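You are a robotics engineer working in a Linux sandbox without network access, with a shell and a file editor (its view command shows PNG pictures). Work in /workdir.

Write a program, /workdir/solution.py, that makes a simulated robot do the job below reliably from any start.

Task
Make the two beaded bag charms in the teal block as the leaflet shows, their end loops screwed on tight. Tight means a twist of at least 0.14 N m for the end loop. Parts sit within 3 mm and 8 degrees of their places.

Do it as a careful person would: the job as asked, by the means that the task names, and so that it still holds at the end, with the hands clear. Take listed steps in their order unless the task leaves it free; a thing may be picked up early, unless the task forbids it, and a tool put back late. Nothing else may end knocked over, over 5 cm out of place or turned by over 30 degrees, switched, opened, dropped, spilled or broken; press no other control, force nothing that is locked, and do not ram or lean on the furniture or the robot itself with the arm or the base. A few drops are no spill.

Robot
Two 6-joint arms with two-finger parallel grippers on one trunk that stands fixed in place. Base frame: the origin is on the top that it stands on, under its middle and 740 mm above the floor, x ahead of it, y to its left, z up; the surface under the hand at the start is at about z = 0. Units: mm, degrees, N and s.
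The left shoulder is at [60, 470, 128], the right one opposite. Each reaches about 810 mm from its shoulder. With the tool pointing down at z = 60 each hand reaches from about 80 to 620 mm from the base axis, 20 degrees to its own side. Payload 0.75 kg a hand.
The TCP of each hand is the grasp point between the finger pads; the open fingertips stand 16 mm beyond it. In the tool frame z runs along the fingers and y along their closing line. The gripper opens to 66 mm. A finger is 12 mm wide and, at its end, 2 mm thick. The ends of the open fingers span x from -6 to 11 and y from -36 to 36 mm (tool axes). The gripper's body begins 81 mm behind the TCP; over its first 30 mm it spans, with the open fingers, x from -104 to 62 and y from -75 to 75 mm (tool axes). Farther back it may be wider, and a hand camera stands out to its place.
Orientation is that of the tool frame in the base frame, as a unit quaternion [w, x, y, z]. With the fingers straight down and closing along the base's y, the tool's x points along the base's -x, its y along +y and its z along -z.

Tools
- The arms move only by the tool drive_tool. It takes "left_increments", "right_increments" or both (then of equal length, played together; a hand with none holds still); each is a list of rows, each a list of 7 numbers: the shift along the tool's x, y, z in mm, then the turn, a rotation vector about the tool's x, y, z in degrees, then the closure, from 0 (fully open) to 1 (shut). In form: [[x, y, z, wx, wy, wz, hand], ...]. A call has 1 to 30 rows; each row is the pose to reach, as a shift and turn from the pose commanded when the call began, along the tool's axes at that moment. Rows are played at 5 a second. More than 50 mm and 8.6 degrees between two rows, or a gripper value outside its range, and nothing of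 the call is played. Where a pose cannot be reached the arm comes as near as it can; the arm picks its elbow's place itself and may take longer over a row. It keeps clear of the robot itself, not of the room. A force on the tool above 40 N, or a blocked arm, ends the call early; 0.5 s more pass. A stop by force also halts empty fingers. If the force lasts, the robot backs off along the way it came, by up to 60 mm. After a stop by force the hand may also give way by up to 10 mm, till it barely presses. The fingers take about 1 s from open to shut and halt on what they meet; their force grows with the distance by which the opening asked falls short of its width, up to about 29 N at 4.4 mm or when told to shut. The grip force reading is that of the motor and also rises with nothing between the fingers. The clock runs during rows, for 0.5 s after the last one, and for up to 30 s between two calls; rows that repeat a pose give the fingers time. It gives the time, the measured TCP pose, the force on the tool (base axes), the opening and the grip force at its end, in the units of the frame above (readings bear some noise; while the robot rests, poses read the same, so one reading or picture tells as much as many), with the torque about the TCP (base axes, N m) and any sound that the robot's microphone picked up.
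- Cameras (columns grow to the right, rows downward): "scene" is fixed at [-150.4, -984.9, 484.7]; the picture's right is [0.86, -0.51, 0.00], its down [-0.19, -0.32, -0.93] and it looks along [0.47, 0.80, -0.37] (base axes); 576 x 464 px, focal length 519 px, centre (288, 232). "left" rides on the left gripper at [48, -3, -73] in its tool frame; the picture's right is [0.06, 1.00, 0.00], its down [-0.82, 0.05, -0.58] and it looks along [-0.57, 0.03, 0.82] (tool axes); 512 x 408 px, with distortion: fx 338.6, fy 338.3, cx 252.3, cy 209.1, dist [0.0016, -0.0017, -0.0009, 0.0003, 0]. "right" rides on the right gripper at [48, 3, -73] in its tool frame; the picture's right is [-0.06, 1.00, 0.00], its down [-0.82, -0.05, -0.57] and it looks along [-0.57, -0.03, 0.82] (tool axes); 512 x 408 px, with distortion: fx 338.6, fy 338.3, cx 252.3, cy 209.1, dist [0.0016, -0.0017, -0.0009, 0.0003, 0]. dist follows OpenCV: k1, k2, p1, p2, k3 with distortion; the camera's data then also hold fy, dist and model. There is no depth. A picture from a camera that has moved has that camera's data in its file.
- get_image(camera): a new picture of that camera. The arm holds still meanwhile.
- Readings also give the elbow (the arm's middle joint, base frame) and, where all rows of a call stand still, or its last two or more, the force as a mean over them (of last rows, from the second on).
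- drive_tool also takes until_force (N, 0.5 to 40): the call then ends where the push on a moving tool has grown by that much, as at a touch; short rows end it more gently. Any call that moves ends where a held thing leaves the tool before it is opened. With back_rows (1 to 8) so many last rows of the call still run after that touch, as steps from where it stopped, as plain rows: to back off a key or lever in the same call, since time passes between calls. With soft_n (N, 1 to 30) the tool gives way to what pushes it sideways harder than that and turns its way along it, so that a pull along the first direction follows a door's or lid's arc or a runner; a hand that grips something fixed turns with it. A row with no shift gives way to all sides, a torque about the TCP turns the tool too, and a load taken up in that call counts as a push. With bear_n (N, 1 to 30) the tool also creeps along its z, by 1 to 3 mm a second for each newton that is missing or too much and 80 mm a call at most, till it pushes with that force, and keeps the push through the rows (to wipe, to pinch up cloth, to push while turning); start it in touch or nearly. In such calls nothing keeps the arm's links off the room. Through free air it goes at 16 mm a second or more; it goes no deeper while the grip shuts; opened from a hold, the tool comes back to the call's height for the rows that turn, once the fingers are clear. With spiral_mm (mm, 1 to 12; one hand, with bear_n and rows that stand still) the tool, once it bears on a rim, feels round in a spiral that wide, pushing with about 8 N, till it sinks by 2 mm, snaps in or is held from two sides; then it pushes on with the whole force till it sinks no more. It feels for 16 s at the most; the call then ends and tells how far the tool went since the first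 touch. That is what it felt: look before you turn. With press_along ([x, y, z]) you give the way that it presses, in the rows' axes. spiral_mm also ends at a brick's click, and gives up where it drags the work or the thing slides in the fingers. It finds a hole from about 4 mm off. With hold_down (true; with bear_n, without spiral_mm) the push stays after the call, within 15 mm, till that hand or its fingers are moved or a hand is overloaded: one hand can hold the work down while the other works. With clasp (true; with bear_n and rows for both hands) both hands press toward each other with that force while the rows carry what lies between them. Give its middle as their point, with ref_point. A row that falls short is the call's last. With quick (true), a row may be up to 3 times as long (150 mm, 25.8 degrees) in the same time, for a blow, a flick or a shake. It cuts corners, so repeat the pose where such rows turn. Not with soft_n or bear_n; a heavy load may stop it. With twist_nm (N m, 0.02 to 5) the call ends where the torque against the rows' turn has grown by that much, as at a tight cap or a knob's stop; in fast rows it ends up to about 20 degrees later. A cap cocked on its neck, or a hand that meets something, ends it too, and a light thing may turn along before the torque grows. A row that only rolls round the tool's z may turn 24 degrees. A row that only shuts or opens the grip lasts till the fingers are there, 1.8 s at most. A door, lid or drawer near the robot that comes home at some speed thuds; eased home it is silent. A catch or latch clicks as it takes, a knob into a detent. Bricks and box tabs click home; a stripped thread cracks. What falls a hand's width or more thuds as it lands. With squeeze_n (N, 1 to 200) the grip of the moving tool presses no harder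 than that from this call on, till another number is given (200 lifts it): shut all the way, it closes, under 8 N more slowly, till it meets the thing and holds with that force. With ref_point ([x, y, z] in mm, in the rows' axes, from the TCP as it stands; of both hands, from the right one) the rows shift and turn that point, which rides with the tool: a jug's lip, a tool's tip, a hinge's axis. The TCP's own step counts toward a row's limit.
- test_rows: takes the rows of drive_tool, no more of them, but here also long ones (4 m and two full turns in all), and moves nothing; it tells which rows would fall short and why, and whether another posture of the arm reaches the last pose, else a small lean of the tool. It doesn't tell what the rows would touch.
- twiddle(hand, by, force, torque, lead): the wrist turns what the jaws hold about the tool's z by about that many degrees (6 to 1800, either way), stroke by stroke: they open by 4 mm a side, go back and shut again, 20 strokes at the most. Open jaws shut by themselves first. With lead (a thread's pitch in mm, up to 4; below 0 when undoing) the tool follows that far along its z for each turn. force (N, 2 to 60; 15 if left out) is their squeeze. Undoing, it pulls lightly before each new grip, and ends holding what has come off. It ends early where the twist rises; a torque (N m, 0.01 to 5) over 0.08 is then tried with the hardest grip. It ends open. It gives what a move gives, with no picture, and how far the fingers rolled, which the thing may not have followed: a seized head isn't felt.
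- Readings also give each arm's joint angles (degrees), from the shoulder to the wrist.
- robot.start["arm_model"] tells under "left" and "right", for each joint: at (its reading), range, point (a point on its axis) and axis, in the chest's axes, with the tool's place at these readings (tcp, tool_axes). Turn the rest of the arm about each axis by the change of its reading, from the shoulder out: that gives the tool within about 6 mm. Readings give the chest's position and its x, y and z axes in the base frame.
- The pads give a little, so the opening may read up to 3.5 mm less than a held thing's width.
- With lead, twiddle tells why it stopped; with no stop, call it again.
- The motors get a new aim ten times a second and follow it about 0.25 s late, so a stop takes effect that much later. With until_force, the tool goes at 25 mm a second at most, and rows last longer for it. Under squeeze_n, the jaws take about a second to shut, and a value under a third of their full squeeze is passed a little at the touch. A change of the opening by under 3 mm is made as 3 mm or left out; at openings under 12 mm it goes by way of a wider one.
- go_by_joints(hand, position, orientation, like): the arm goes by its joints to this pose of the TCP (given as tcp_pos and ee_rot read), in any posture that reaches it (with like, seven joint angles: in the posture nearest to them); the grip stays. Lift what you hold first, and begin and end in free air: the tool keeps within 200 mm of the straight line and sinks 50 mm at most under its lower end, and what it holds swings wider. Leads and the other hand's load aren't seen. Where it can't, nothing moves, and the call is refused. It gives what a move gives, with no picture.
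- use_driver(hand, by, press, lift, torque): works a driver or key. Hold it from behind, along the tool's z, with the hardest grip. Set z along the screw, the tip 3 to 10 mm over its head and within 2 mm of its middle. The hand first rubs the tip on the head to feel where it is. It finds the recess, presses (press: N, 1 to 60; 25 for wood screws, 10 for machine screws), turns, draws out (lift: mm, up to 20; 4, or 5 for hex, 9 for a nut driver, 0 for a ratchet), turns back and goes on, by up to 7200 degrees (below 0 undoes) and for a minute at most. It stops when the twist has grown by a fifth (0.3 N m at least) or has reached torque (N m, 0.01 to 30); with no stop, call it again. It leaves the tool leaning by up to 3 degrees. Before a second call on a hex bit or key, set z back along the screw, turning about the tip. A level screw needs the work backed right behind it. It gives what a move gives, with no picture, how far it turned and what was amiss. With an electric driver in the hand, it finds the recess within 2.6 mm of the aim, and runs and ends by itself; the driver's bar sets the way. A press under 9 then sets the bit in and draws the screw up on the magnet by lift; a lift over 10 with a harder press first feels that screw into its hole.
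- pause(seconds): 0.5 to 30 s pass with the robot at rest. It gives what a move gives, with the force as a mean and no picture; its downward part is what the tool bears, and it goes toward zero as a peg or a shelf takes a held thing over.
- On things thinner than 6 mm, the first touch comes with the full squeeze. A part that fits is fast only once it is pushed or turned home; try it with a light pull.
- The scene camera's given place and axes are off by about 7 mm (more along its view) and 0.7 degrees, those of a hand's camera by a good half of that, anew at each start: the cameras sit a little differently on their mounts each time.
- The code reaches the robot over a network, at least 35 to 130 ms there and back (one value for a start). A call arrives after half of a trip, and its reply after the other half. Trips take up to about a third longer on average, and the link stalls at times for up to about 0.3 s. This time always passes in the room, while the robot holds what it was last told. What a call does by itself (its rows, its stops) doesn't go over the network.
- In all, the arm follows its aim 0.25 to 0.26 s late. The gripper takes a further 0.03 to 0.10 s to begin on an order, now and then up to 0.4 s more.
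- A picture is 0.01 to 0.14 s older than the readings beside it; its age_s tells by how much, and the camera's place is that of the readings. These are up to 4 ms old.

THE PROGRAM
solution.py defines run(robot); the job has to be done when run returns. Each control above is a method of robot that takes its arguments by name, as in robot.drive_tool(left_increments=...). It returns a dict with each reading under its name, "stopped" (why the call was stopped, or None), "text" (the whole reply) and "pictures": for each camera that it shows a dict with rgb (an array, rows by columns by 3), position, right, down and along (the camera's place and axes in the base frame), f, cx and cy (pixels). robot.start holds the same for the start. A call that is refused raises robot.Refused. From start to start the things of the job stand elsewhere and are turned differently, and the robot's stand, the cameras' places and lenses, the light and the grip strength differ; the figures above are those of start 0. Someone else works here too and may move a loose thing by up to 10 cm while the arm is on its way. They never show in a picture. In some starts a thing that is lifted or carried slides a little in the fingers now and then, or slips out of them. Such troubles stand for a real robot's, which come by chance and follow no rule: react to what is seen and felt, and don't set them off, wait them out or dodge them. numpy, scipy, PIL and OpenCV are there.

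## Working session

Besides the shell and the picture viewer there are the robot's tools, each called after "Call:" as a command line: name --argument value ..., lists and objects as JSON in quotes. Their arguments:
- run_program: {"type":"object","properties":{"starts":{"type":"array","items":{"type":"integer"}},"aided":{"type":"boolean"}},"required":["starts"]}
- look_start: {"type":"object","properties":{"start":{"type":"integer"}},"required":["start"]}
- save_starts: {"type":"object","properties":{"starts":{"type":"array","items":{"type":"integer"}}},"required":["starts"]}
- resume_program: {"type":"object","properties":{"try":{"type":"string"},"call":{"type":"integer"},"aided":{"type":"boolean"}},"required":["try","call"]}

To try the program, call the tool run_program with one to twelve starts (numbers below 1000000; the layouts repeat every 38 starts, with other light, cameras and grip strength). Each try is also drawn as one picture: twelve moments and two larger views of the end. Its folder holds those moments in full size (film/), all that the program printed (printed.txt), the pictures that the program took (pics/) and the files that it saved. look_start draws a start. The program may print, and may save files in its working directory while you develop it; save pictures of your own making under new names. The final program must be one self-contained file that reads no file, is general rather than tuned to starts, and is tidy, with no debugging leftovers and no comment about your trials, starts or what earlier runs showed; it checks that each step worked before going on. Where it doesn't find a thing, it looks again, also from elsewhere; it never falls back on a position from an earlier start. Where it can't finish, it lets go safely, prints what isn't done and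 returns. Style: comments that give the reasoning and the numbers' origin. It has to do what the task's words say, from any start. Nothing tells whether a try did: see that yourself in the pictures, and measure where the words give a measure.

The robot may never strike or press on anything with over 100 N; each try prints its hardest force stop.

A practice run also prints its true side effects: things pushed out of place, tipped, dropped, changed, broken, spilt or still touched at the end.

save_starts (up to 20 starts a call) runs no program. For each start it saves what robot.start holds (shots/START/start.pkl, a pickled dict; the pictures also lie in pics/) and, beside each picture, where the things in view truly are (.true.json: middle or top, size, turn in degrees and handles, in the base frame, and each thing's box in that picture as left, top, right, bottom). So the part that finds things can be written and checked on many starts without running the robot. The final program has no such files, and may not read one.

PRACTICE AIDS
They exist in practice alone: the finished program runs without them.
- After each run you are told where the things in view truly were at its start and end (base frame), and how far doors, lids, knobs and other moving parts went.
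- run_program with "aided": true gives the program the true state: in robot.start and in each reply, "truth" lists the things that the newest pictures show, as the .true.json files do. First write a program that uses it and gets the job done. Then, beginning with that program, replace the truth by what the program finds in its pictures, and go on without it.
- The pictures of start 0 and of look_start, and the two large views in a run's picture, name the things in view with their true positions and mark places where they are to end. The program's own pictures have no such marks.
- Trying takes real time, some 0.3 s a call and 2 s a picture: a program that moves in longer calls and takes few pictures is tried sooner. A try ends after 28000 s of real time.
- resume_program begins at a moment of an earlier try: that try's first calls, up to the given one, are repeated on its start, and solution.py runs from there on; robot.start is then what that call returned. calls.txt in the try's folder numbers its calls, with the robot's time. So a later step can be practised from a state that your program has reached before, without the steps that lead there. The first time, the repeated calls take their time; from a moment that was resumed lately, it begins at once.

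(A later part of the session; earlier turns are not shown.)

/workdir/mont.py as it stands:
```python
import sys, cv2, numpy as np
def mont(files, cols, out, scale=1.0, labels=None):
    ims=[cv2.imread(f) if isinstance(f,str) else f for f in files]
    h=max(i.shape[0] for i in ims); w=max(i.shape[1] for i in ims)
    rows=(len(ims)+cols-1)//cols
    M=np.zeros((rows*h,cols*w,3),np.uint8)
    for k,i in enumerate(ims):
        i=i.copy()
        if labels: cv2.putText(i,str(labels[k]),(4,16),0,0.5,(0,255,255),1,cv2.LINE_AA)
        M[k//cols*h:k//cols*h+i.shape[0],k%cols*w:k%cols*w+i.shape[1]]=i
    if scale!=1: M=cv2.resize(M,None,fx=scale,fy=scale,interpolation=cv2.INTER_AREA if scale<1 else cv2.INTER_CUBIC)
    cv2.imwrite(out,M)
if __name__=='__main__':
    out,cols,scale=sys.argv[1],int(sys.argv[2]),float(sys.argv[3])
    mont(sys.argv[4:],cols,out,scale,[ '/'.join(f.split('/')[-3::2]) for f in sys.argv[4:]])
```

View /workdir/tmp/m.png

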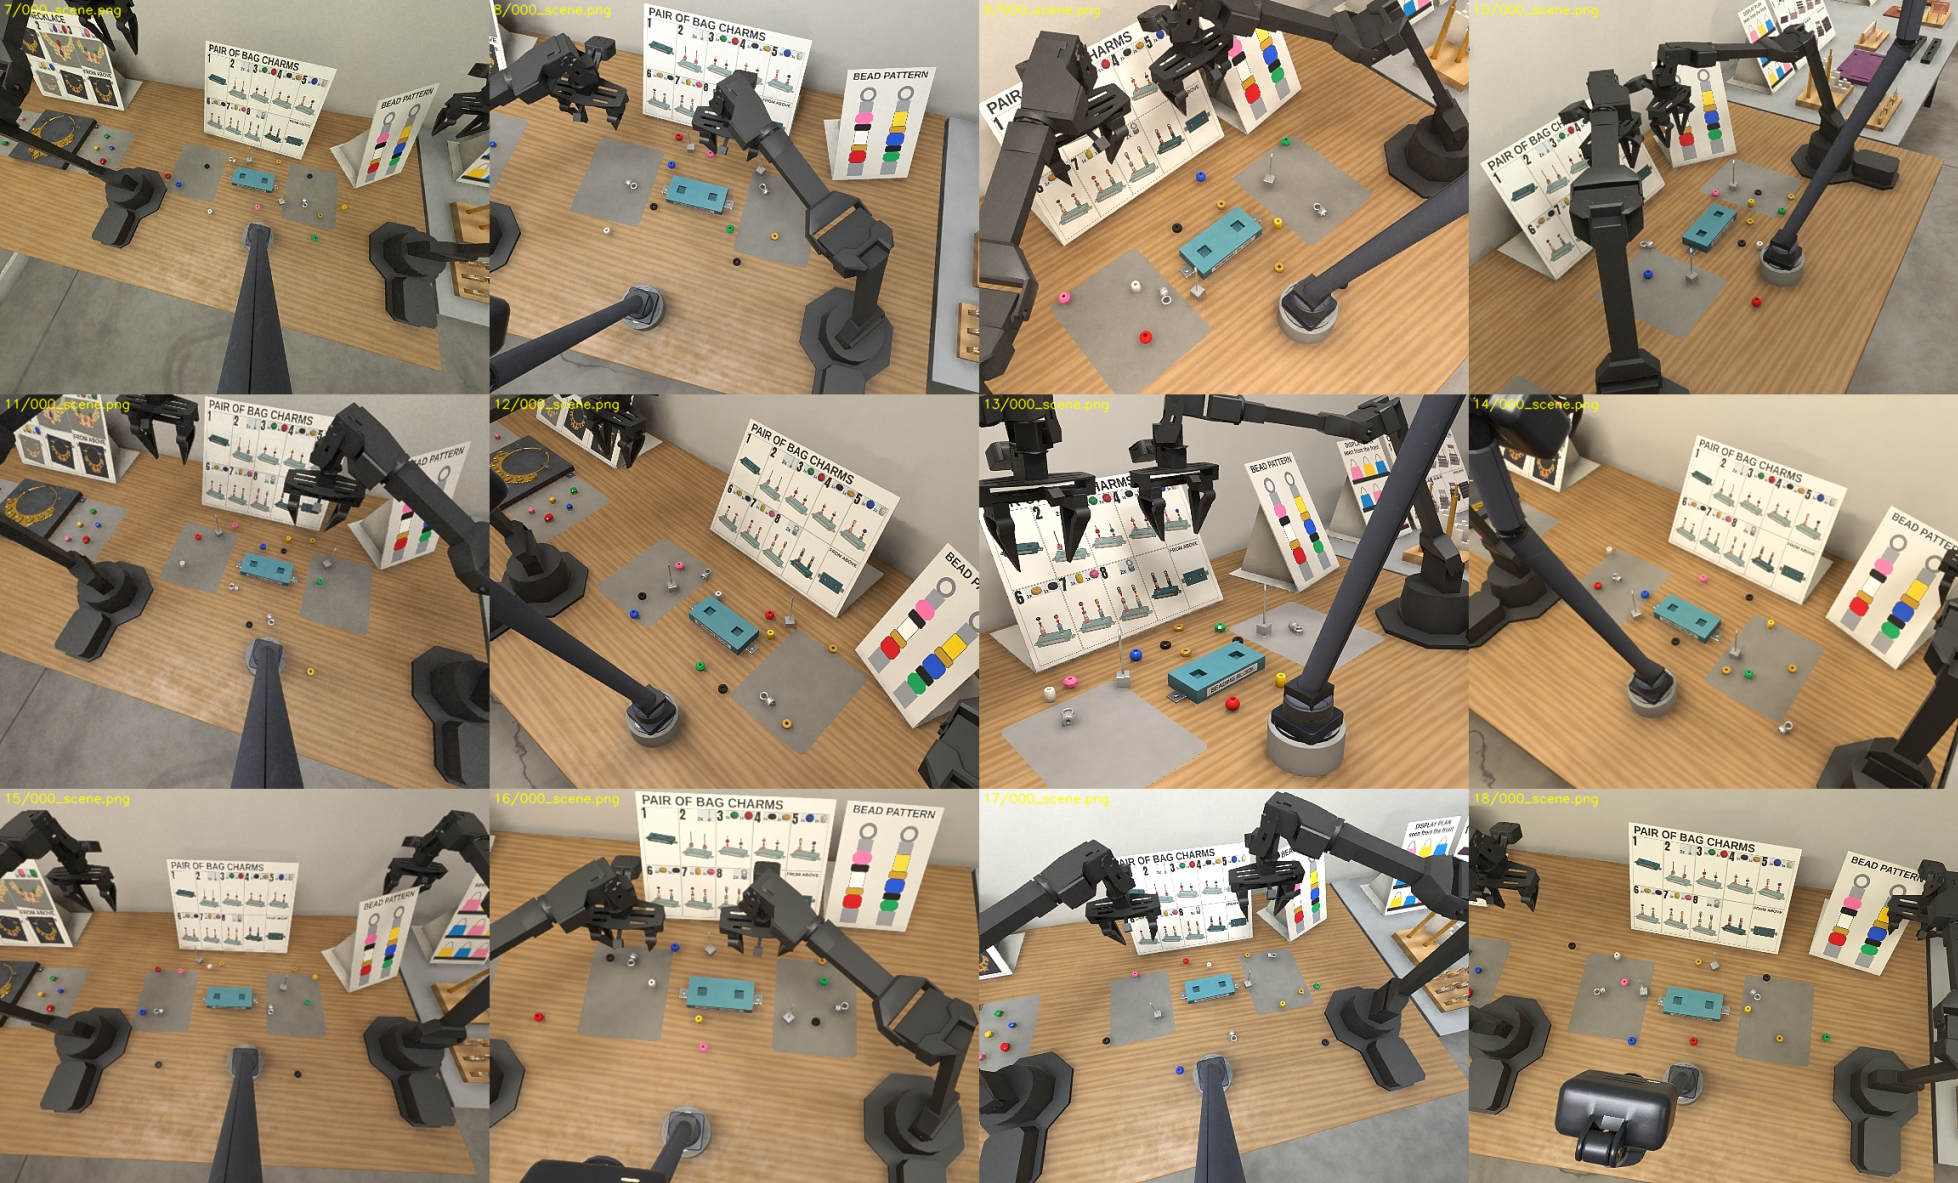

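```bash
cd /workdir; cat > lib0.py <<'E'
import numpy as np, cv2, pickle, time
from scipy.spatial.transform import Rotation as Rot
np.set_printoptions(precision=2, suppress=True, linewidth=160)
def quat_R(q): return Rot.from_quat([q[1],q[2],q[3],q[0]]).as_matrix()
def R_quat(R):
    q=Rot.from_matrix(R).as_quat(); return [float(q[3]),float(q[0]),float(q[1]),float(q[2])]
def rot(axis,deg): return Rot.from_rotvec(np.radians(deg)*np.array(axis,float)/np.linalg.norm(axis)).as_matrix()
def rotvec(R): return np.degrees(Rot.from_matrix(R).as_rotvec())
DOWN=np.diag([-1.,1,-1])
def pose(yaw=0,pitch=0): return rot([0,0,1],yaw)@rot([0,1,0],-pitch)@DOWN
class Bot:
    def __init__(s,robot):
        s.r=robot; s.last=robot.start; s.grip={'left':0.,'right':0.}; s.log=[]
    def P(s,h): return np.array(s.last[h+'_tcp_pos'],float)
    def R(s,h): return quat_R(s.last[h+'_ee_rot'])
    def call(s,name,**k):
        r=getattr(s.r,name)(**k)
        if 'left_tcp_pos' in r: s.last=r
        s.log.append((name,k,{a:b for a,b in r.items()}))
        return r
    def save(s): pickle.dump(s.log,open('log.pkl','wb'))
    def show(s,h,tag=''):
        l=s.last
        print(tag,'t',l['t'],'p',s.P(h),'rv',rotvec(s.R(h)@DOWN.T),'F',l[h+'_contact_force'],'T',l[h+'_torque'],'w',l[h+'_width'],l[h+'_gripper_force'],'q',l[h+'_joint angles'],l['stopped'],list(l.get('pictures',{})))
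    def move(s,h,p=None,R=None,grip=None,step=25,astep=7,hold=0,**k):
        R0=s.R(h); p0=s.P(h)
        d=R0.T@(np.array(p,float)-p0) if p is not None else np.zeros(3)
        w=rotvec(R0.T@R) if R is not None else np.zeros(3)
        if grip is not None: s.grip[h]=grip
        n=int(max(1,np.ceil(np.linalg.norm(d)/step),np.ceil(np.linalg.norm(w)/astep)))
        rows=[[*map(float,d*i/n),*map(float,w*i/n),s.grip[h]] for i in range(1,n+1)]
        rows+= [rows[-1]]*hold
        return s.call('drive_tool',**{h+'_increments':rows},**k)
    def rel(s,h,d,w=(0,0,0),n=1,hold=0,grip=None,**k):
        R0=s.R(h); d=R0.T@np.array(d,float); w=R0.T@np.array(w,float)
        if grip is not None: s.grip[h]=grip
        rows=[[*map(float,d*i/n),*map(float,w*i/n),s.grip[h]] for i in range(1,n+1)]
        rows+= [rows[-1]]*hold
        return s.call('drive_tool',**{h+'_increments':rows},**k)
    def joints(s,h,p,R,**k): return s.call('go_by_joints',hand=h,position=[float(x) for x in p],orientation=R_quat(R),**k)
    def pic(s,c): return s.call('get_image',camera=c)
E
cat > e1.py <<'E'
def run(robot):
    b=Bot(robot); h='right'
    print(dir(robot))
    r=b.move('left',[300,350,260],pose()); b.show('left'); print(r['text']); print(list(r))
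    for p,y,pi in [([340,20,215],0,25),([340,-100,215],0,25),([340,-40,140],0,25),([345,60,140],0,25),([340,-140,140],0,25),([380,-40,260],0,25)]:
        b.move(h,p,pose(y,pi)); b.show(h); r=b.pic(h)
    print(r['text'],list(r))
    b.move(h,[240,-60,200],pose(0,0)); b.show(h); b.pic(h)
    b.move(h,[260,-60,110],pose(0,-10)); b.show(h); b.pic(h)
    b.move(h,[242,-265,110],pose(0,0)); b.show(h); b.pic(h)
    b.move(h,[242,-265,50],pose(0,0)); b.show(h); b.pic(h)
    b.move(h,[242,-265,35],pose(70,0)); b.show(h); b.pic(h)
    b.move(h,[277,-346,60],pose(0,0)); b.show(h); b.pic(h)
    b.move(h,[277,-346,35],pose(0,0)); b.show(h); b.pic(h)
    b.move(h,[300,-177,160],pose(0,0)); b.show(h); b.pic(h)
    b.move(h,[350,-177,100],pose(0,0)); b.show(h); b.pic(h)
    b.move(h,[350,-177,100],pose(0,0),grip=1,hold=5); b.show(h); b.pic(h)
    b.save()
E
cat lib0.py e1.py > solution.py
```

```text
(no output)
```

Call:
run_program --starts '[0]' --aided true

```text
start 0: the program ran to its end; ended at 32 s after 33 calls; force stops 0; side effects: none; picture: runs/004_start0/film.png
truly, at the start (base frame, mm): charm bar middle [219.0, 107.0, 49.0], turned -88.0 degrees; round bead middle [173.0, -36.0, 9.0], turned -100.0 degrees; long bead middle [278.0, 166.0, 10.0], turned -123.0 degrees; flat bead middle [361.0, -310.0, 5.0], turned -46.0 degrees; faceted bead middle [369.0, -97.0, 8.0], turned -19.0 degrees; charm bar middle [392.0, -177.0, 49.0], turned -47.0 degrees; faceted bead middle [277.0, -346.0, 8.0], turned 76.0 degrees; flat bead middle [164.0, 125.0, 5.0], turned -96.0 degrees; round bead middle [223.0, 203.0, 9.0], turned -134.0 degrees; long bead middle [85.0, -139.0, 10.0], turned -104.0 degrees; end loop middle [340.0, -186.0, 8.0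], turned -139.0 degrees; end loop middle [242.0, -265.0, 8.0], turned -22.0 degrees; leaflet middle [543.0, -41.0, 133.0], turned -95.0 degrees; bead pattern card middle [490.0, -496.0, 133.0], turned -66.0 degrees; round stone middle [270.0, 505.0, 8.0], turned -90.0 degrees
truly, at the end (base frame, mm): charm bar middle [219.0, 107.0, 49.0], turned -88.0 degrees; round bead middle [173.0, -36.0, 9.0], turned -100.0 degrees; long bead middle [278.0, 166.0, 10.0], turned -123.0 degrees; flat bead middle [361.0, -310.0, 5.0], turned -46.0 degrees; faceted bead middle [369.0, -97.0, 8.0], turned -19.0 degrees; charm bar middle [392.0, -177.0, 49.0], turned -47.0 degrees; faceted bead middle [277.0, -346.0, 8.0], turned 76.0 degrees; flat bead middle [164.0, 125.0, 5.0], turned -96.0 degrees; round bead middle [223.0, 203.0, 9.0], turned -134.0 degrees; long bead middle [85.0, -139.0, 10.0], turned -104.0 degrees; end loop middle [340.0, -186.0, 8.0], turned -139.0 degrees; end loop middle [242.0, -265.0, 8.0], turned -22.0 degrees; leaflet middle [543.0, -41.0, 133.0], turned -95.0 degrees; round stone middle [270.0, 505.0, 8.0], turned -90.0 degrees; oval stone middle [205.0, 510.0, 8.0], turned -65.0 degrees; bead pattern card middle [490.0, -496.0, 133.0], turned -66.0 degrees
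.8, 0.0, 35.6, -23.2, 94.8, 64.2] None []
 t 6.3 p [339.9 -96.2 207.8] rv [ -0.69 -24.82   0.  ] F [2.7, 9.0, 3.0] T [-0.13, -0.02, -0.08] w 66.1 0.1 q [62.5, 12.9, 0.0, 80.6, -22.9, 76.2, 66.0] None []
 t 7.7 p [340.2 -47.  146.7] rv [  0.46 -24.96  -0.23] F [-4.4, -7.9, -0.5] T [-0.13, 0.15, -0.07] w 66.1 0.0 q [65.0, 22.5, 0.0, 77.9, -23.7, 69.8, 71.5] None []
 t 9.3 p [343.8  63.6 140.3] rv [  0.46 -25.29   0.  ] F [-4.4, -11.8, -1.7] T [0.09, -0.02, 0.02] w 66.1 0.1 q [69.5, 52.0, 0.0, 27.3, -23.4, 90.8, 67.2] None []
 t 11.7 p [ 340.1 -138.2  137.3] rv [ -0.23 -24.71   0.  ] F [3.4, 7.6, -0.1] T [-0.09, 0.11, -0.1] w 66.1 0.0 q [59.4, 8.3, 0.0, 100.6, -24.5, 60.4, 69.6] None []
 t 13.7 p [380.9 -42.3 263.5] rv [  0.23 -25.18   0.  ] F [-6.0, -10.3, -5.7] T [0.04, -0.09, 0.01] w 66.1 0.1 q [61.1, 29.8, 0.0, 43.7, -21.8, 93.4, 57.2] None []
taken ['stopped', 'text', 'taken', 'truth', 'pictures']
 t 15.7 p [241.3 -57.1 194.6] rv [-0.8  -0.23  0.11] F [3.6, 8.4, 1.8] T [0.0, -0.11, 0.02] w 66.1 0.0 q [66.5, 18.8, 0.0, 70.9, -0.5, 90.9, 66.4] None []
 t 17.1 p [259.8 -60.9 123. ] rv [1.03 9.4  0.  ] F [0.0, 1.8, 2.1] T [-0.19, 0.07, 0.01] w 66.1 0.0 q [60.1, 23.3, 0.0, 78.3, 8.9, 82.3, 58.6] None []
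 t 19.5 p [ 240.9 -260.9  103.6] rv [0.   0.92 0.11] F [3.0, 4.5, 0.7] T [-0.07, 0.18, -0.09] w 66.1 0.1 q [48.6, -9.6, 0.0, 125.4, 0.8, 64.8, 48.1] None []
 t 20.7 p [ 244.  -264.8   55.7] rv [ 0.69 -0.23  0.11] F [-0.2, 1.6, 3.1] T [-0.1, 0.13, -0.08] w 66.1 0.1 q [47.9, -5.5, 0.0, 131.6, 0.3, 53.1, 47.6] None []
 t 23.3 p [ 242.9 -267.    33.1] rv [-0.37  0.12 69.64] F [1.4, -0.1, 3.2] T [-0.14, 0.14, -0.04] w 66.1 0.0 q [48.2, -2.2, 0.0, 133.3, -0.4, 49.1, -21.2] None []
 t 25.9 p [ 275.1 -345.3   56. ] rv [-0.11  0.34  0.57] F [2.8, 2.2, -1.0] T [0.05, -0.18, 0.12] w 66.1 0.0 q [30.0, -9.7, 0.0, 136.1, 0.1, 54.0, 29.4] None []
 t 26.9 p [ 277.5 -345.7   40.6] rv [ 0.34 -0.57 -0.11] F [0.9, 0.6, 3.6] T [-0.12, 0.12, 0.04] w 66.1 0.1 q [29.7, -7.8, 0.0, 137.9, 0.1, 49.2, 29.6] None []
 t 29.3 p [ 300.5 -181.7  153.2] rv [-0.34  0.34 -0.34] F [-4.1, -4.8, -1.7] T [0.07, -0.15, 0.0] w 66.1 0.1 q [50.2, 4.9, 0.0, 98.4, 0.0, 77.2, 50.5] None []
 t 30.4 p [ 346.1 -176.7   99.7] rv [-0.57  0.46 -0.34] F [-5.2, -3.8, -0.3] T [-0.06, 0.18, 0.0] w 66.1 0.0 q [45.8, 14.2, 0.0, 96.3, -0.1, 70.2, 46.0] None []
 t 32.2 p [ 351.6 -176.6   99.5] rv [ 0.23 -0.11  0.46] F [-3.0, -3.5, -0.7] T [-0.08, 0.01, 0.09] w 0.0 22.1 q [45.1, 14.3, 0.0, 96.1, 0.2, 69.4, 44.6] None []
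```

```bash
cd /workdir; ls runs/004_start0 runs/004_start0/*/; head -50 runs/004_start0/printed.txt; cat runs/004_start0/calls.txt | head
```

```text
runs/004_start0:
calls.txt
film
film.png
log.pkl
pics
printed.txt
solution.py

runs/004_start0/film/:
00_0s.png
01_6s.png
02_6s.png
03_12s.png
04_12s.png
05_17s.png
06_17s.png
07_23s.png
08_23s.png
09_29s.png
10_29s.png
11_32s.png

runs/004_start0/pics/:
000_left.json
000_left.png
000_right.json
000_right.png
000_scene.json
000_scene.png
003_right.json
003_right.png
006_right.json
006_right.png
008_right.json
008_right.png
010_right.json
010_right.png
013_right.json
013_right.png
015_right.json
015_right.png
017_right.json
017_right.png
020_right.json
020_right.png
022_right.json
022_right.png
024_right.json
024_right.png
027_right.json
027_right.png
029_right.json
029_right.png
031_right.json
031_right.png
034_right.json
034_right.png
036_right.json
036_right.png
038_right.json
038_right.png
['Refused', '__class__', '__delattr__', '__dict__', '__dir__', '__doc__', '__eq__', '__firstlineno__', '__format__', '__ge__', '__getattr__', '__getattribute__', '__getstate__', '__gt__', '__hash__', '__init__', '__init_subclass__', '__le__', '__lt__', '__module__', '__ne__', '__new__', '__reduce__', '__reduce_ex__', '__repr__', '__setattr__', '__sizeof__', '__static_attributes__', '__str__', '__subclasshook__', '__weakref__', '_answer', '_n', 'start']
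 t 2.6 p [303.4 349.9 258.1] rv [-0.23  0.23  0.23] F [5.0, -2.1, 1.5] T [-0.01, -0.12, 0.03] w 66.1 0.1 q [26.1, -16.4, 0.0, 101.5, 0.3, 94.9, 26.3] None []
t: 2.6
left_tcp_pos: [303.4, 349.9, 258.1]
left_ee_rot: [-0.002, -0.002, 1.0, -0.002]
left_contact_force: [5.0, -2.1, 1.5]
left_torque: [-0.01, -0.12, 0.03]
left_width: 66.1
left_gripper_force: 0.1
left_joint angles: [26.1, -16.4, 0.0, 101.5, 0.3, 94.9, 26.3]
left_elbow: [35.1, 481.9, 433.1]
right_tcp_pos: [320.9, -146.3, 216.1]
right_ee_rot: [-0.003, -0.002, 1.0, -0.006]
right_contact_force: [-2.3, -1.4, -1.3]
right_torque: [0.03, -0.12, -0.02]
right_width: 66.1
right_gripper_force: 0.1
right_joint angles: [51.2, 11.6, 0.0, 77.3, -0.1, 92.0, 50.9]
right_elbow: [134.0, -377.0, 410.1]
left joints allow a turn about the tool's z of: [200.0, -150.0]
chest position: [-0.1, -0.1, 128.1]
chest axes: [[1.0, 0.0, 0.0], [0.0, 1.0, 0.0], [0.0, 0.0, 1.0]]
['stopped', 'text', 't', 'left_tcp_pos', 'left_ee_rot', 'left_contact_force', 'left_torque', 'left_width', 'left_gripper_force', 'left_joint angles', 'left_elbow', 'right_tcp_pos', 'right_ee_rot', 'right_contact_force', 'right_torque', 'right_width', 'right_gripper_force', 'right_joint angles', 'right_elbow', "left joints allow a turn about the tool's z of", 'chest position', 'chest axes', 'truth', 'pictures']
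 t 4.7 p [339.3  19.5 215. ] rv [ -0.35 -24.96   0.12] F [-4.4, -12.0, -5.0] T [0.06, 0.04, 0.07] w 66.1 0.1 q [68.3, 39.8, 0.0, 35.6, -23.2, 94.8, 64.2] None []
 t 6.3 p [339.9 -96.2 207.8] rv [ -0.69 -24.82   0.  ] F [2.7, 9.0, 3.0] T [-0.13, -0.02, -0.08] w 66.1 0.1 q [62.5, 12.9, 0.0, 80.6, -22.9, 76.2, 66.0] None []
 t 7.7 p [340.2 -47.  146.7] rv [  0.46 -24.96  -0.23] F [-4.4, -7.9, -0.5] T [-0.13, 0.15, -0.07] w 66.1 0.0 q [65.0, 22.5, 0.0, 77.9, -23.7, 69.8, 71.5] None []
 t 9.3 p [343.8  63.6 140.3] rv [  0.46 -25.29   0.  ] F [-4.4, -11.8, -1.7] T [0.09, -0.02, 0.02] w 66.1 0.1 q [69.5, 52.0, 0.0, 27.3, -23.4, 90.8, 67.2] None []
 t 11.7 p [ 340.1 -138.2  137.3] rv [ -0.23 -24.71   0.  ] F [3.4, 7.6, -0.1] T [-0.09, 0.11, -0.1] w 66.1 0.0 q [59.4, 8.3, 0.0, 100.6, -24.5, 60.4, 69.6] None []
 t 13.7 p [380.9 -42.3 263.5] rv [  0.23 -25.18   0.  ] F [-6.0, -10.3, -5.7] T [0.04, -0.09, 0.01] w 66.1 0.1 q [61.1, 29.8, 0.0, 43.7, -21.8, 93.4, 57.2] None []
taken ['stopped', 'text', 'taken', 'truth', 'pictures']
 t 15.7 p [241.3 -57.1 194.6] rv [-0.8  -0.23  0.11] F [3.6, 8.4, 1.8] T [0.0, -0.11, 0.02] w 66.1 0.0 q [66.5, 18.8, 0.0, 70.9, -0.5, 90.9, 66.4] None []
 t 17.1 p [259.8 -60.9 123. ] rv [1.03 9.4  0.  ] F [0.0, 1.8, 2.1] T [-0.19, 0.07, 0.01] w 66.1 0.0 q [60.1, 23.3, 0.0, 78.3, 8.9, 82.3, 58.6] None []
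 t 19.5 p [ 240.9 -260.9  103.6] rv [0.   0.92 0.11] F [3.0, 4.5, 0.7] T [-0.07, 0.18, -0.09] w 66.1 0.1 q [48.6, -9.6, 0.0, 125.4, 0.8, 64.8, 48.1] None []
 t 20.7 p [ 244.  -264.8   55.7] rv [ 0.69 -0.23  0.11] F [-0.2, 1.6, 3.1] T [-0.1, 0.13, -0.08] w 66.1 0.1 q [47.9, -5.5, 0.0, 131.6, 0.3, 53.1, 47.6] None []
 t 23.3 p [ 242.9 -267.    33.1] rv [-0.37  0.12 69.64] F [1.4, -0.1, 3.2] T [-0.14, 0.14, -0.04] w 66.1 0.0 q [48.2, -2.2, 0.0, 133.3, -0.4, 49.1, -21.2] None []
 t 25.9 p [ 275.1 -345.3   56. ] rv [-0.11  0.34  0.57] F [2.8, 2.2, -1.0] T [0.05, -0.18, 0.12] w 66.1 0.0 q [30.0, -9.7, 0.0, 136.1, 0.1, 54.0, 29.4] None []
 t 26.9 p [ 277.5 -345.7   40.6] rv [ 0.34 -0.57 -0.11] F [0.9, 0.6, 3.6] T [-0.12, 0.12, 0.04] w 66.1 0.1 q [29.7, -7.8, 0.0, 137.9, 0.1, 49.2, 29.6] None []
 t 29.3 p [ 300.5 -181.7  153.2] rv [-0.34  0.34 -0.34] F [-4.1, -4.8, -1.7] T [0.07, -0.15, 0.0] w 66.1 0.1 q [50.2, 4.9, 0.0, 98.4, 0.0, 77.2, 50.5] None []
 t 30.4 p [ 346.1 -176.7   99.7] rv [-0.57  0.46 -0.34] F [-5.2, -3.8, -0.3] T [-0.06, 0.18, 0.0] w 66.1 0.0 q [45.8, 14.2, 0.0, 96.3, -0.1, 70.2, 46.0] None []
 t 32.2 p [ 351.6 -176.6   99.5] rv [ 0.23 -0.11  0.46] F [-3.0, -3.5, -0.7] T [-0.08, 0.01, 0.09] w 0.0 22.1 q [45.1, 14.3, 0.0, 96.1, 0.2, 69.4, 44.6] None []
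1 2.6 s drive_tool
2 4.7 s drive_tool
3 4.8 s get_image
4 6.3 s drive_tool
5 6.4 s get_image
6 7.7 s drive_tool
7 7.8 s get_image
8 9.3 s drive_tool
9 9.3 s get_image
10 11.7 s drive_tool
```

```bash
cd /workdir; python3 - <<'E'
import cv2,glob
from mont import mont
f=sorted(glob.glob('runs/004_start0/pics/*right.png'))[1:]
mont([cv2.imread(x)[::-1,::-1] for x in f[:6]],3,'tmp/m.png',1.25)
mont([cv2.imread(x) for x in f[6:]],4,'tmp/m2.png',1)
E
```

```text
(no output)
```

View /workdir/tmp/m.png

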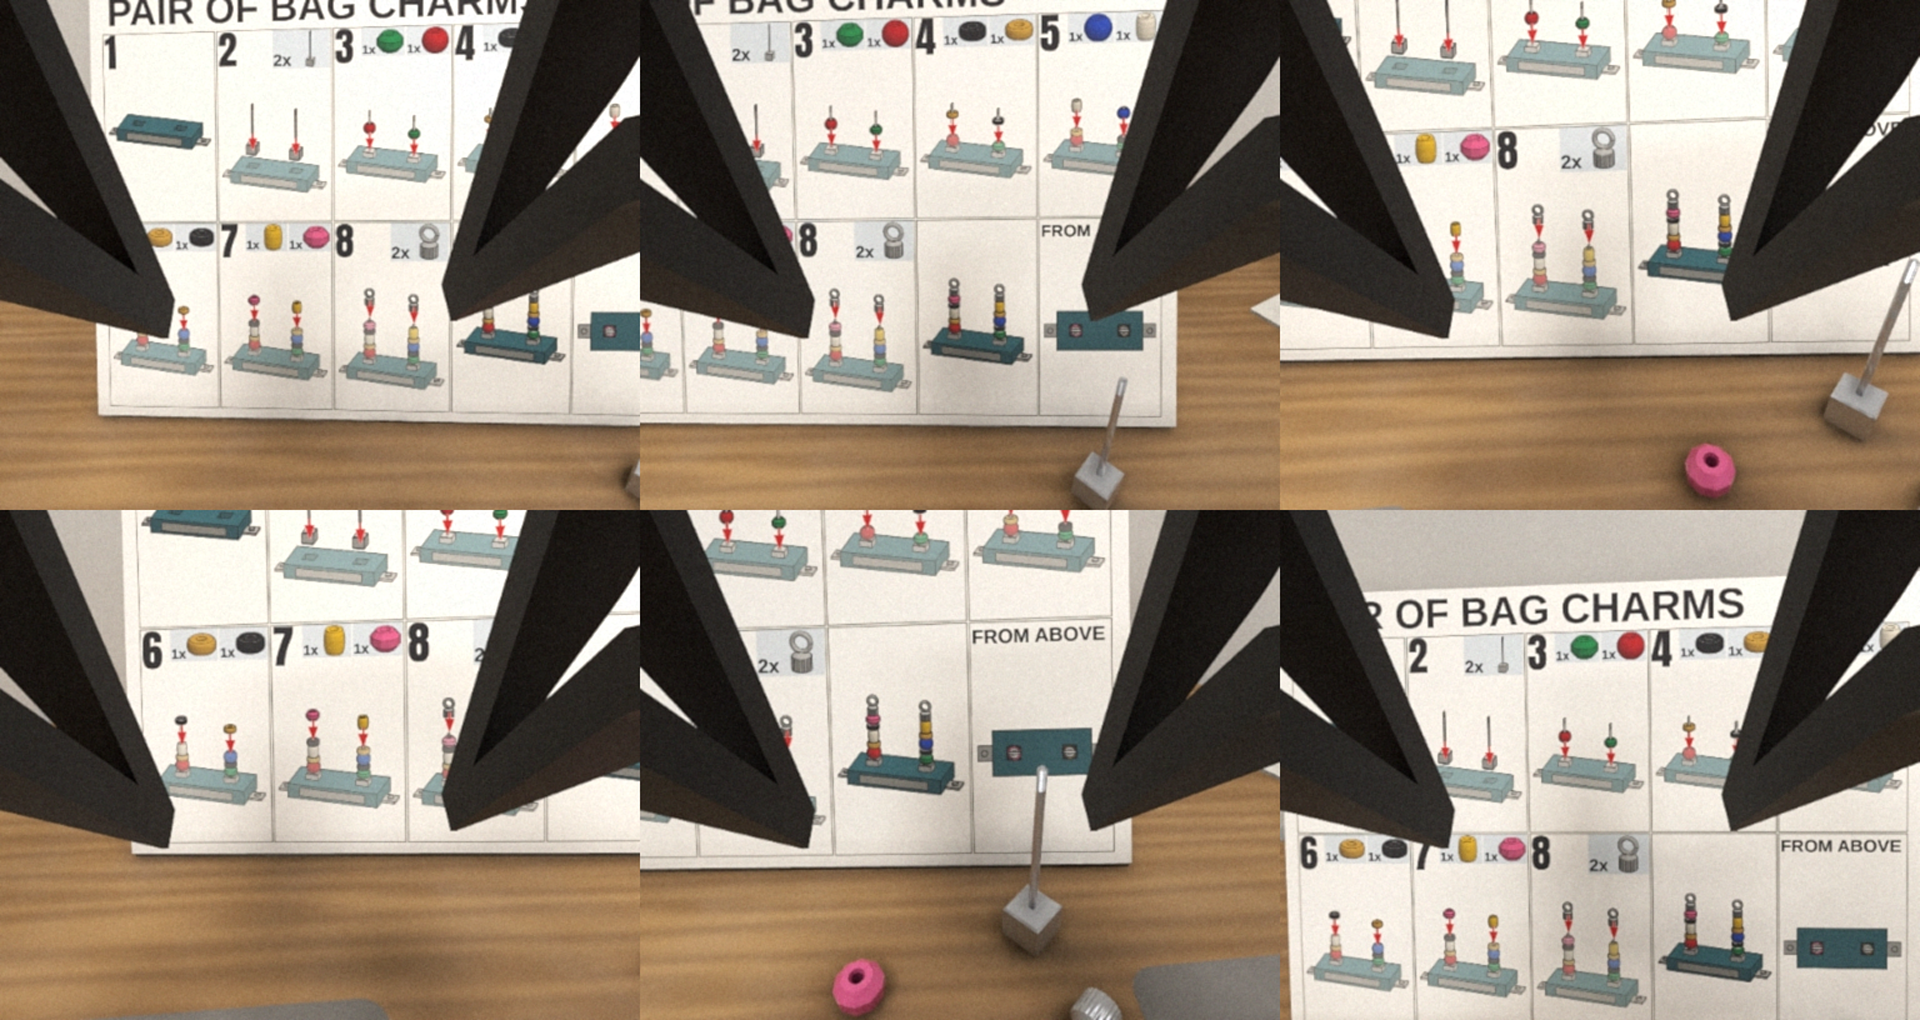

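View /workdir/tmp/m2.png

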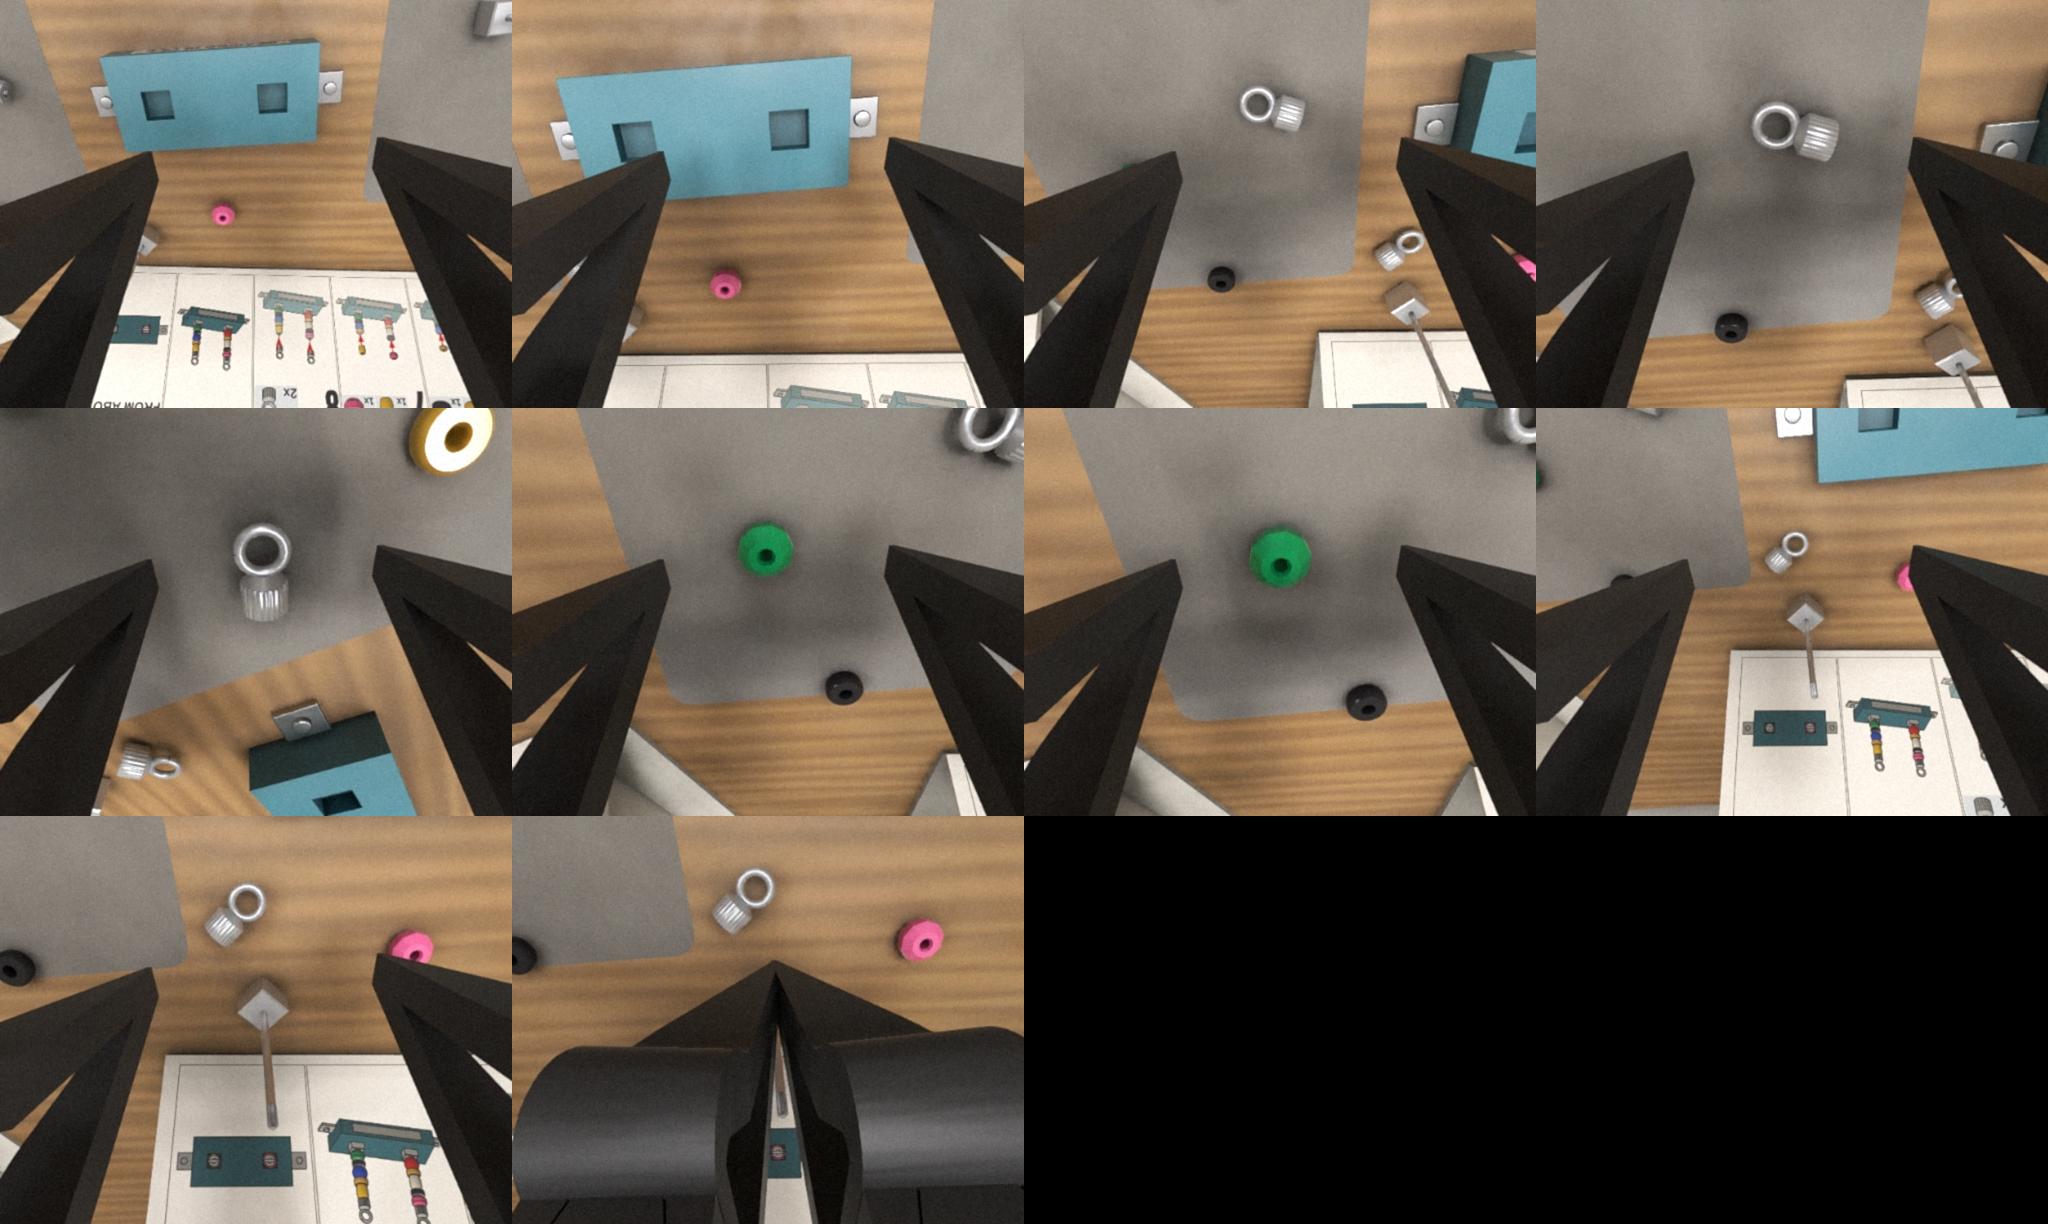

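```bash
cd /workdir; cat > e2.py <<'E'
def run(robot):
    b=Bot(robot); h='right'
    b.move('left',[300,350,260],pose())
    b.move(h,[250,-100,140],pose(0,0)); b.show(h)
    for ax in range(3):
        for sg,n in ((1,10),(-1,14),(1,10)):
            for i in range(n):
                d=np.zeros(3); d[ax]=sg*1.0
                b.rel(h,d); b.show(h,f'{ax} {sg}')
    for i in range(3): b.call('pause',seconds=2); b.show(h,'pause')
    rng=np.random.default_rng(0)
    for h in ('right','left'):
        sg=-1 if h=='right' else 1
        for k in range(14):
            yaw=rng.uniform(-80,80)-sg*20; pit=rng.uniform(-20,20); z=rng.uniform(130,230)
            R=pose(yaw,pit)
            c=np.array([250,-65+sg*20,25.])
            p=c-R@np.array([0,0,z-25])
            sh=np.array([60,470*sg]); w=p-R[:,2]*200
            if np.linalg.norm(w[:2]-sh)>560:
                p[:2]-=(w[:2]-sh)/np.linalg.norm(w[:2]-sh)*(np.linalg.norm(w[:2]-sh)-560)
            b.move(h,p,R); b.show(h); b.pic(h)
        b.move(h,[300,350*sg,260],pose())
    b.save()
E
cat lib0.py e2.py > solution.py
```

```text
(no output)
```

Call:
run_program --starts '[0]' --aided true

```text
start 0: the program ran to its end; ended at 156 s after 165 calls; force stops 0; side effects: none; picture: runs/005_start0/film.png
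truly, at the start (base frame, mm): charm bar middle [219.0, 107.0, 49.0], turned -88.0 degrees; round bead middle [173.0, -36.0, 9.0], turned -100.0 degrees; long bead middle [278.0, 166.0, 10.0], turned -123.0 degrees; flat bead middle [361.0, -310.0, 5.0], turned -46.0 degrees; faceted bead middle [369.0, -97.0, 8.0], turned -19.0 degrees; charm bar middle [392.0, -177.0, 49.0], turned -47.0 degrees; faceted bead middle [277.0, -346.0, 8.0], turned 76.0 degrees; flat bead middle [164.0, 125.0, 5.0], turned -96.0 degrees; round bead middle [223.0, 203.0, 9.0], turned -134.0 degrees; long bead middle [85.0, -139.0, 10.0], turned -104.0 degrees; end loop middle [340.0, -186.0, 8.0], turned -139.0 degrees; end loop middle [242.0, -265.0, 8.0], turned -22.0 degrees; leaflet middle [543.0, -41.0, 133.0], turned -95.0 degrees; bead pattern card middle [490.0, -496.0, 133.0], turned -66.0 degrees; round stone middle [270.0, 505.0, 8.0], turned -90.0 degrees
truly, at the end (base frame, mm): charm bar middle [219.0, 107.0, 49.0], turned -88.0 degrees; flat bead middle [361.0, -310.0, 5.0], turned -46.0 degrees; faceted bead middle [369.0, -97.0, 8.0], turned -19.0 degrees; charm bar middle [392.0, -177.0, 49.0], turned -47.0 degrees; faceted bead middle [277.0, -346.0, 8.0], turned 76.0 degrees; flat bead middle [164.0, 125.0, 5.0], turned -96.0 degrees; long bead middle [85.0, -139.0, 10.0], turned -104.0 degrees; end loop middle [340.0, -186.0, 8.0], turned -139.0 degrees; end loop middle [242.0, -265.0, 8.0], turned -22.0 degrees; bead pattern card middle [490.0, -496.0, 133.0], turned -66.0 degrees; oval stone middle [205.0, 510.0, 8.0], turned -65.0 degrees; leaflet middle [543.0, -41.0, 133.0], turned -95.0 degrees
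 [0.17, 0.04, 0.02] w 66.1 0.0 q [76.0, 0.3, 0.0, 93.2, -13.5, 77.7, 59.6] None []
 t 118.8 p [241.7 -90.5 163.6] rv [ 0.   -3.32 -2.64] F [-1.9, -6.8, -3.3] T [0.1, -0.14, 0.03] w 66.1 0.0 q [65.8, 11.8, 0.0, 87.1, -3.0, 79.8, 69.0] None []
 t 125.9 p [261.1 -37.2 170.5] rv [ 0.46  5.62 -5.27] F [-2.2, 7.0, -0.6] T [-0.08, -0.15, -0.01] w 66.1 0.0 q [66.6, 52.9, 0.0, 16.0, 5.3, 113.9, 63.3] None []
 t 127.9 p [273.4 -24.6 175. ] rv [-2.23 10.44 42.24] F [6.9, -15.1, 3.6] T [0.13, 0.02, -0.02] w 66.1 0.0 q [62.8, 40.0, 0.0, 40.1, 10.5, 98.7, 106.8] None []
 t 132.3 p [248.9  -1.9 206.1] rv [-10.1  -10.73 -85.5 ] F [4.3, -10.5, 3.6] T [0.17, 0.02, 0.03] w 66.1 0.0 q [66.4, 21.4, 0.0, 65.8, 4.6, 80.2, -19.8] None []
 t 133.7 p [235.1 -19.7 146.3] rv [ -9.54 -14.98 -61.74] F [0.0, -1.8, 3.8] T [0.09, 0.12, 0.03] w 66.1 0.1 q [71.2, 21.7, 0.0, 77.4, -2.5, 64.2, 9.6] None []
 t 135.3 p [248.6  -9.1 162.8] rv [  6.03  12.76 -46.55] F [-2.4, 6.4, -2.0] T [0.0, -0.09, 0.01] w 66.1 0.0 q [66.9, 53.2, 0.0, 17.9, 5.0, 121.8, 22.2] None []
 t 138.1 p [266.6 -37.3 122.1] rv [-1.51 10.65 27.21] F [7.4, -14.8, 1.7] T [0.08, 0.12, -0.01] w 66.1 0.0 q [64.0, 43.3, 0.0, 44.2, 10.7, 93.2, 91.8] None []
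 t 140.5 p [253.6 -16.1 148.8] rv [  2.33  10.95 -34.36] F [-5.3, 11.8, -3.0] T [-0.14, -0.01, 0.02] w 66.1 0.1 q [65.8, 46.4, 0.0, 33.5, 6.9, 109.0, 33.0] None []
 t 141.9 p [258.7 -26.2 177.1] rv [  0.58   8.54 -21.45] F [-0.4, -0.1, 1.9] T [-0.14, -0.05, -0.01] w 66.1 0.1 q [65.7, 52.5, 0.0, 15.7, 7.4, 117.0, 47.3] None []
 t 144.1 p [236.3  -4.2 146.6] rv [ -9.14 -13.28 -66.87] F [3.1, -9.7, 0.5] T [0.08, -0.02, -0.02] w 66.1 0.0 q [69.8, 19.8, 0.0, 79.9, -0.5, 65.1, 2.6] None []
 t 145.4 p [243.  -25.3 230.8] rv [ -4.26  -5.39 -83.25] F [-4.0, 10.7, -4.8] T [0.0, -0.09, 0.0] w 66.1 0.0 q [69.3, 34.8, 0.0, 37.9, 1.2, 101.1, -13.9] None []
 t 147.6 p [209.4 -22.9 162.6] rv [ -3.73 -17.11 -30.03] F [2.3, -10.8, 1.4] T [0.11, 0.09, 0.03] w 66.1 0.1 q [78.3, 24.0, 0.0, 70.7, -13.9, 74.6, 50.4] None []
 t 148.9 p [234.3 -31.7 241.2] rv [ -2.32  -6.04 -31.46] F [-2.0, 7.2, -3.1] T [-0.12, -0.1, 0.01] w 66.1 0.1 q [72.2, 39.6, 0.0, 27.1, -3.8, 108.0, 39.2] None []
 t 150.9 p [243.  -34.6 217.9] rv [-0.92 -1.61 13.1 ] F [-1.2, 3.0, -1.2] T [-0.15, -0.09, 0.08] w 66.1 0.0 q [70.6, 49.1, 0.0, 13.5, -1.5, 116.1, 83.0] None []
 t 152.1 p [244.6 -39.7 202.8] rv [-0.23 -1.26  0.34] F [0.9, -5.0, -0.5] T [0.19, -0.02, 0.03] w 66.1 0.0 q [70.5, 50.7, 0.0, 13.5, -1.1, 115.2, 70.2] None []
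```

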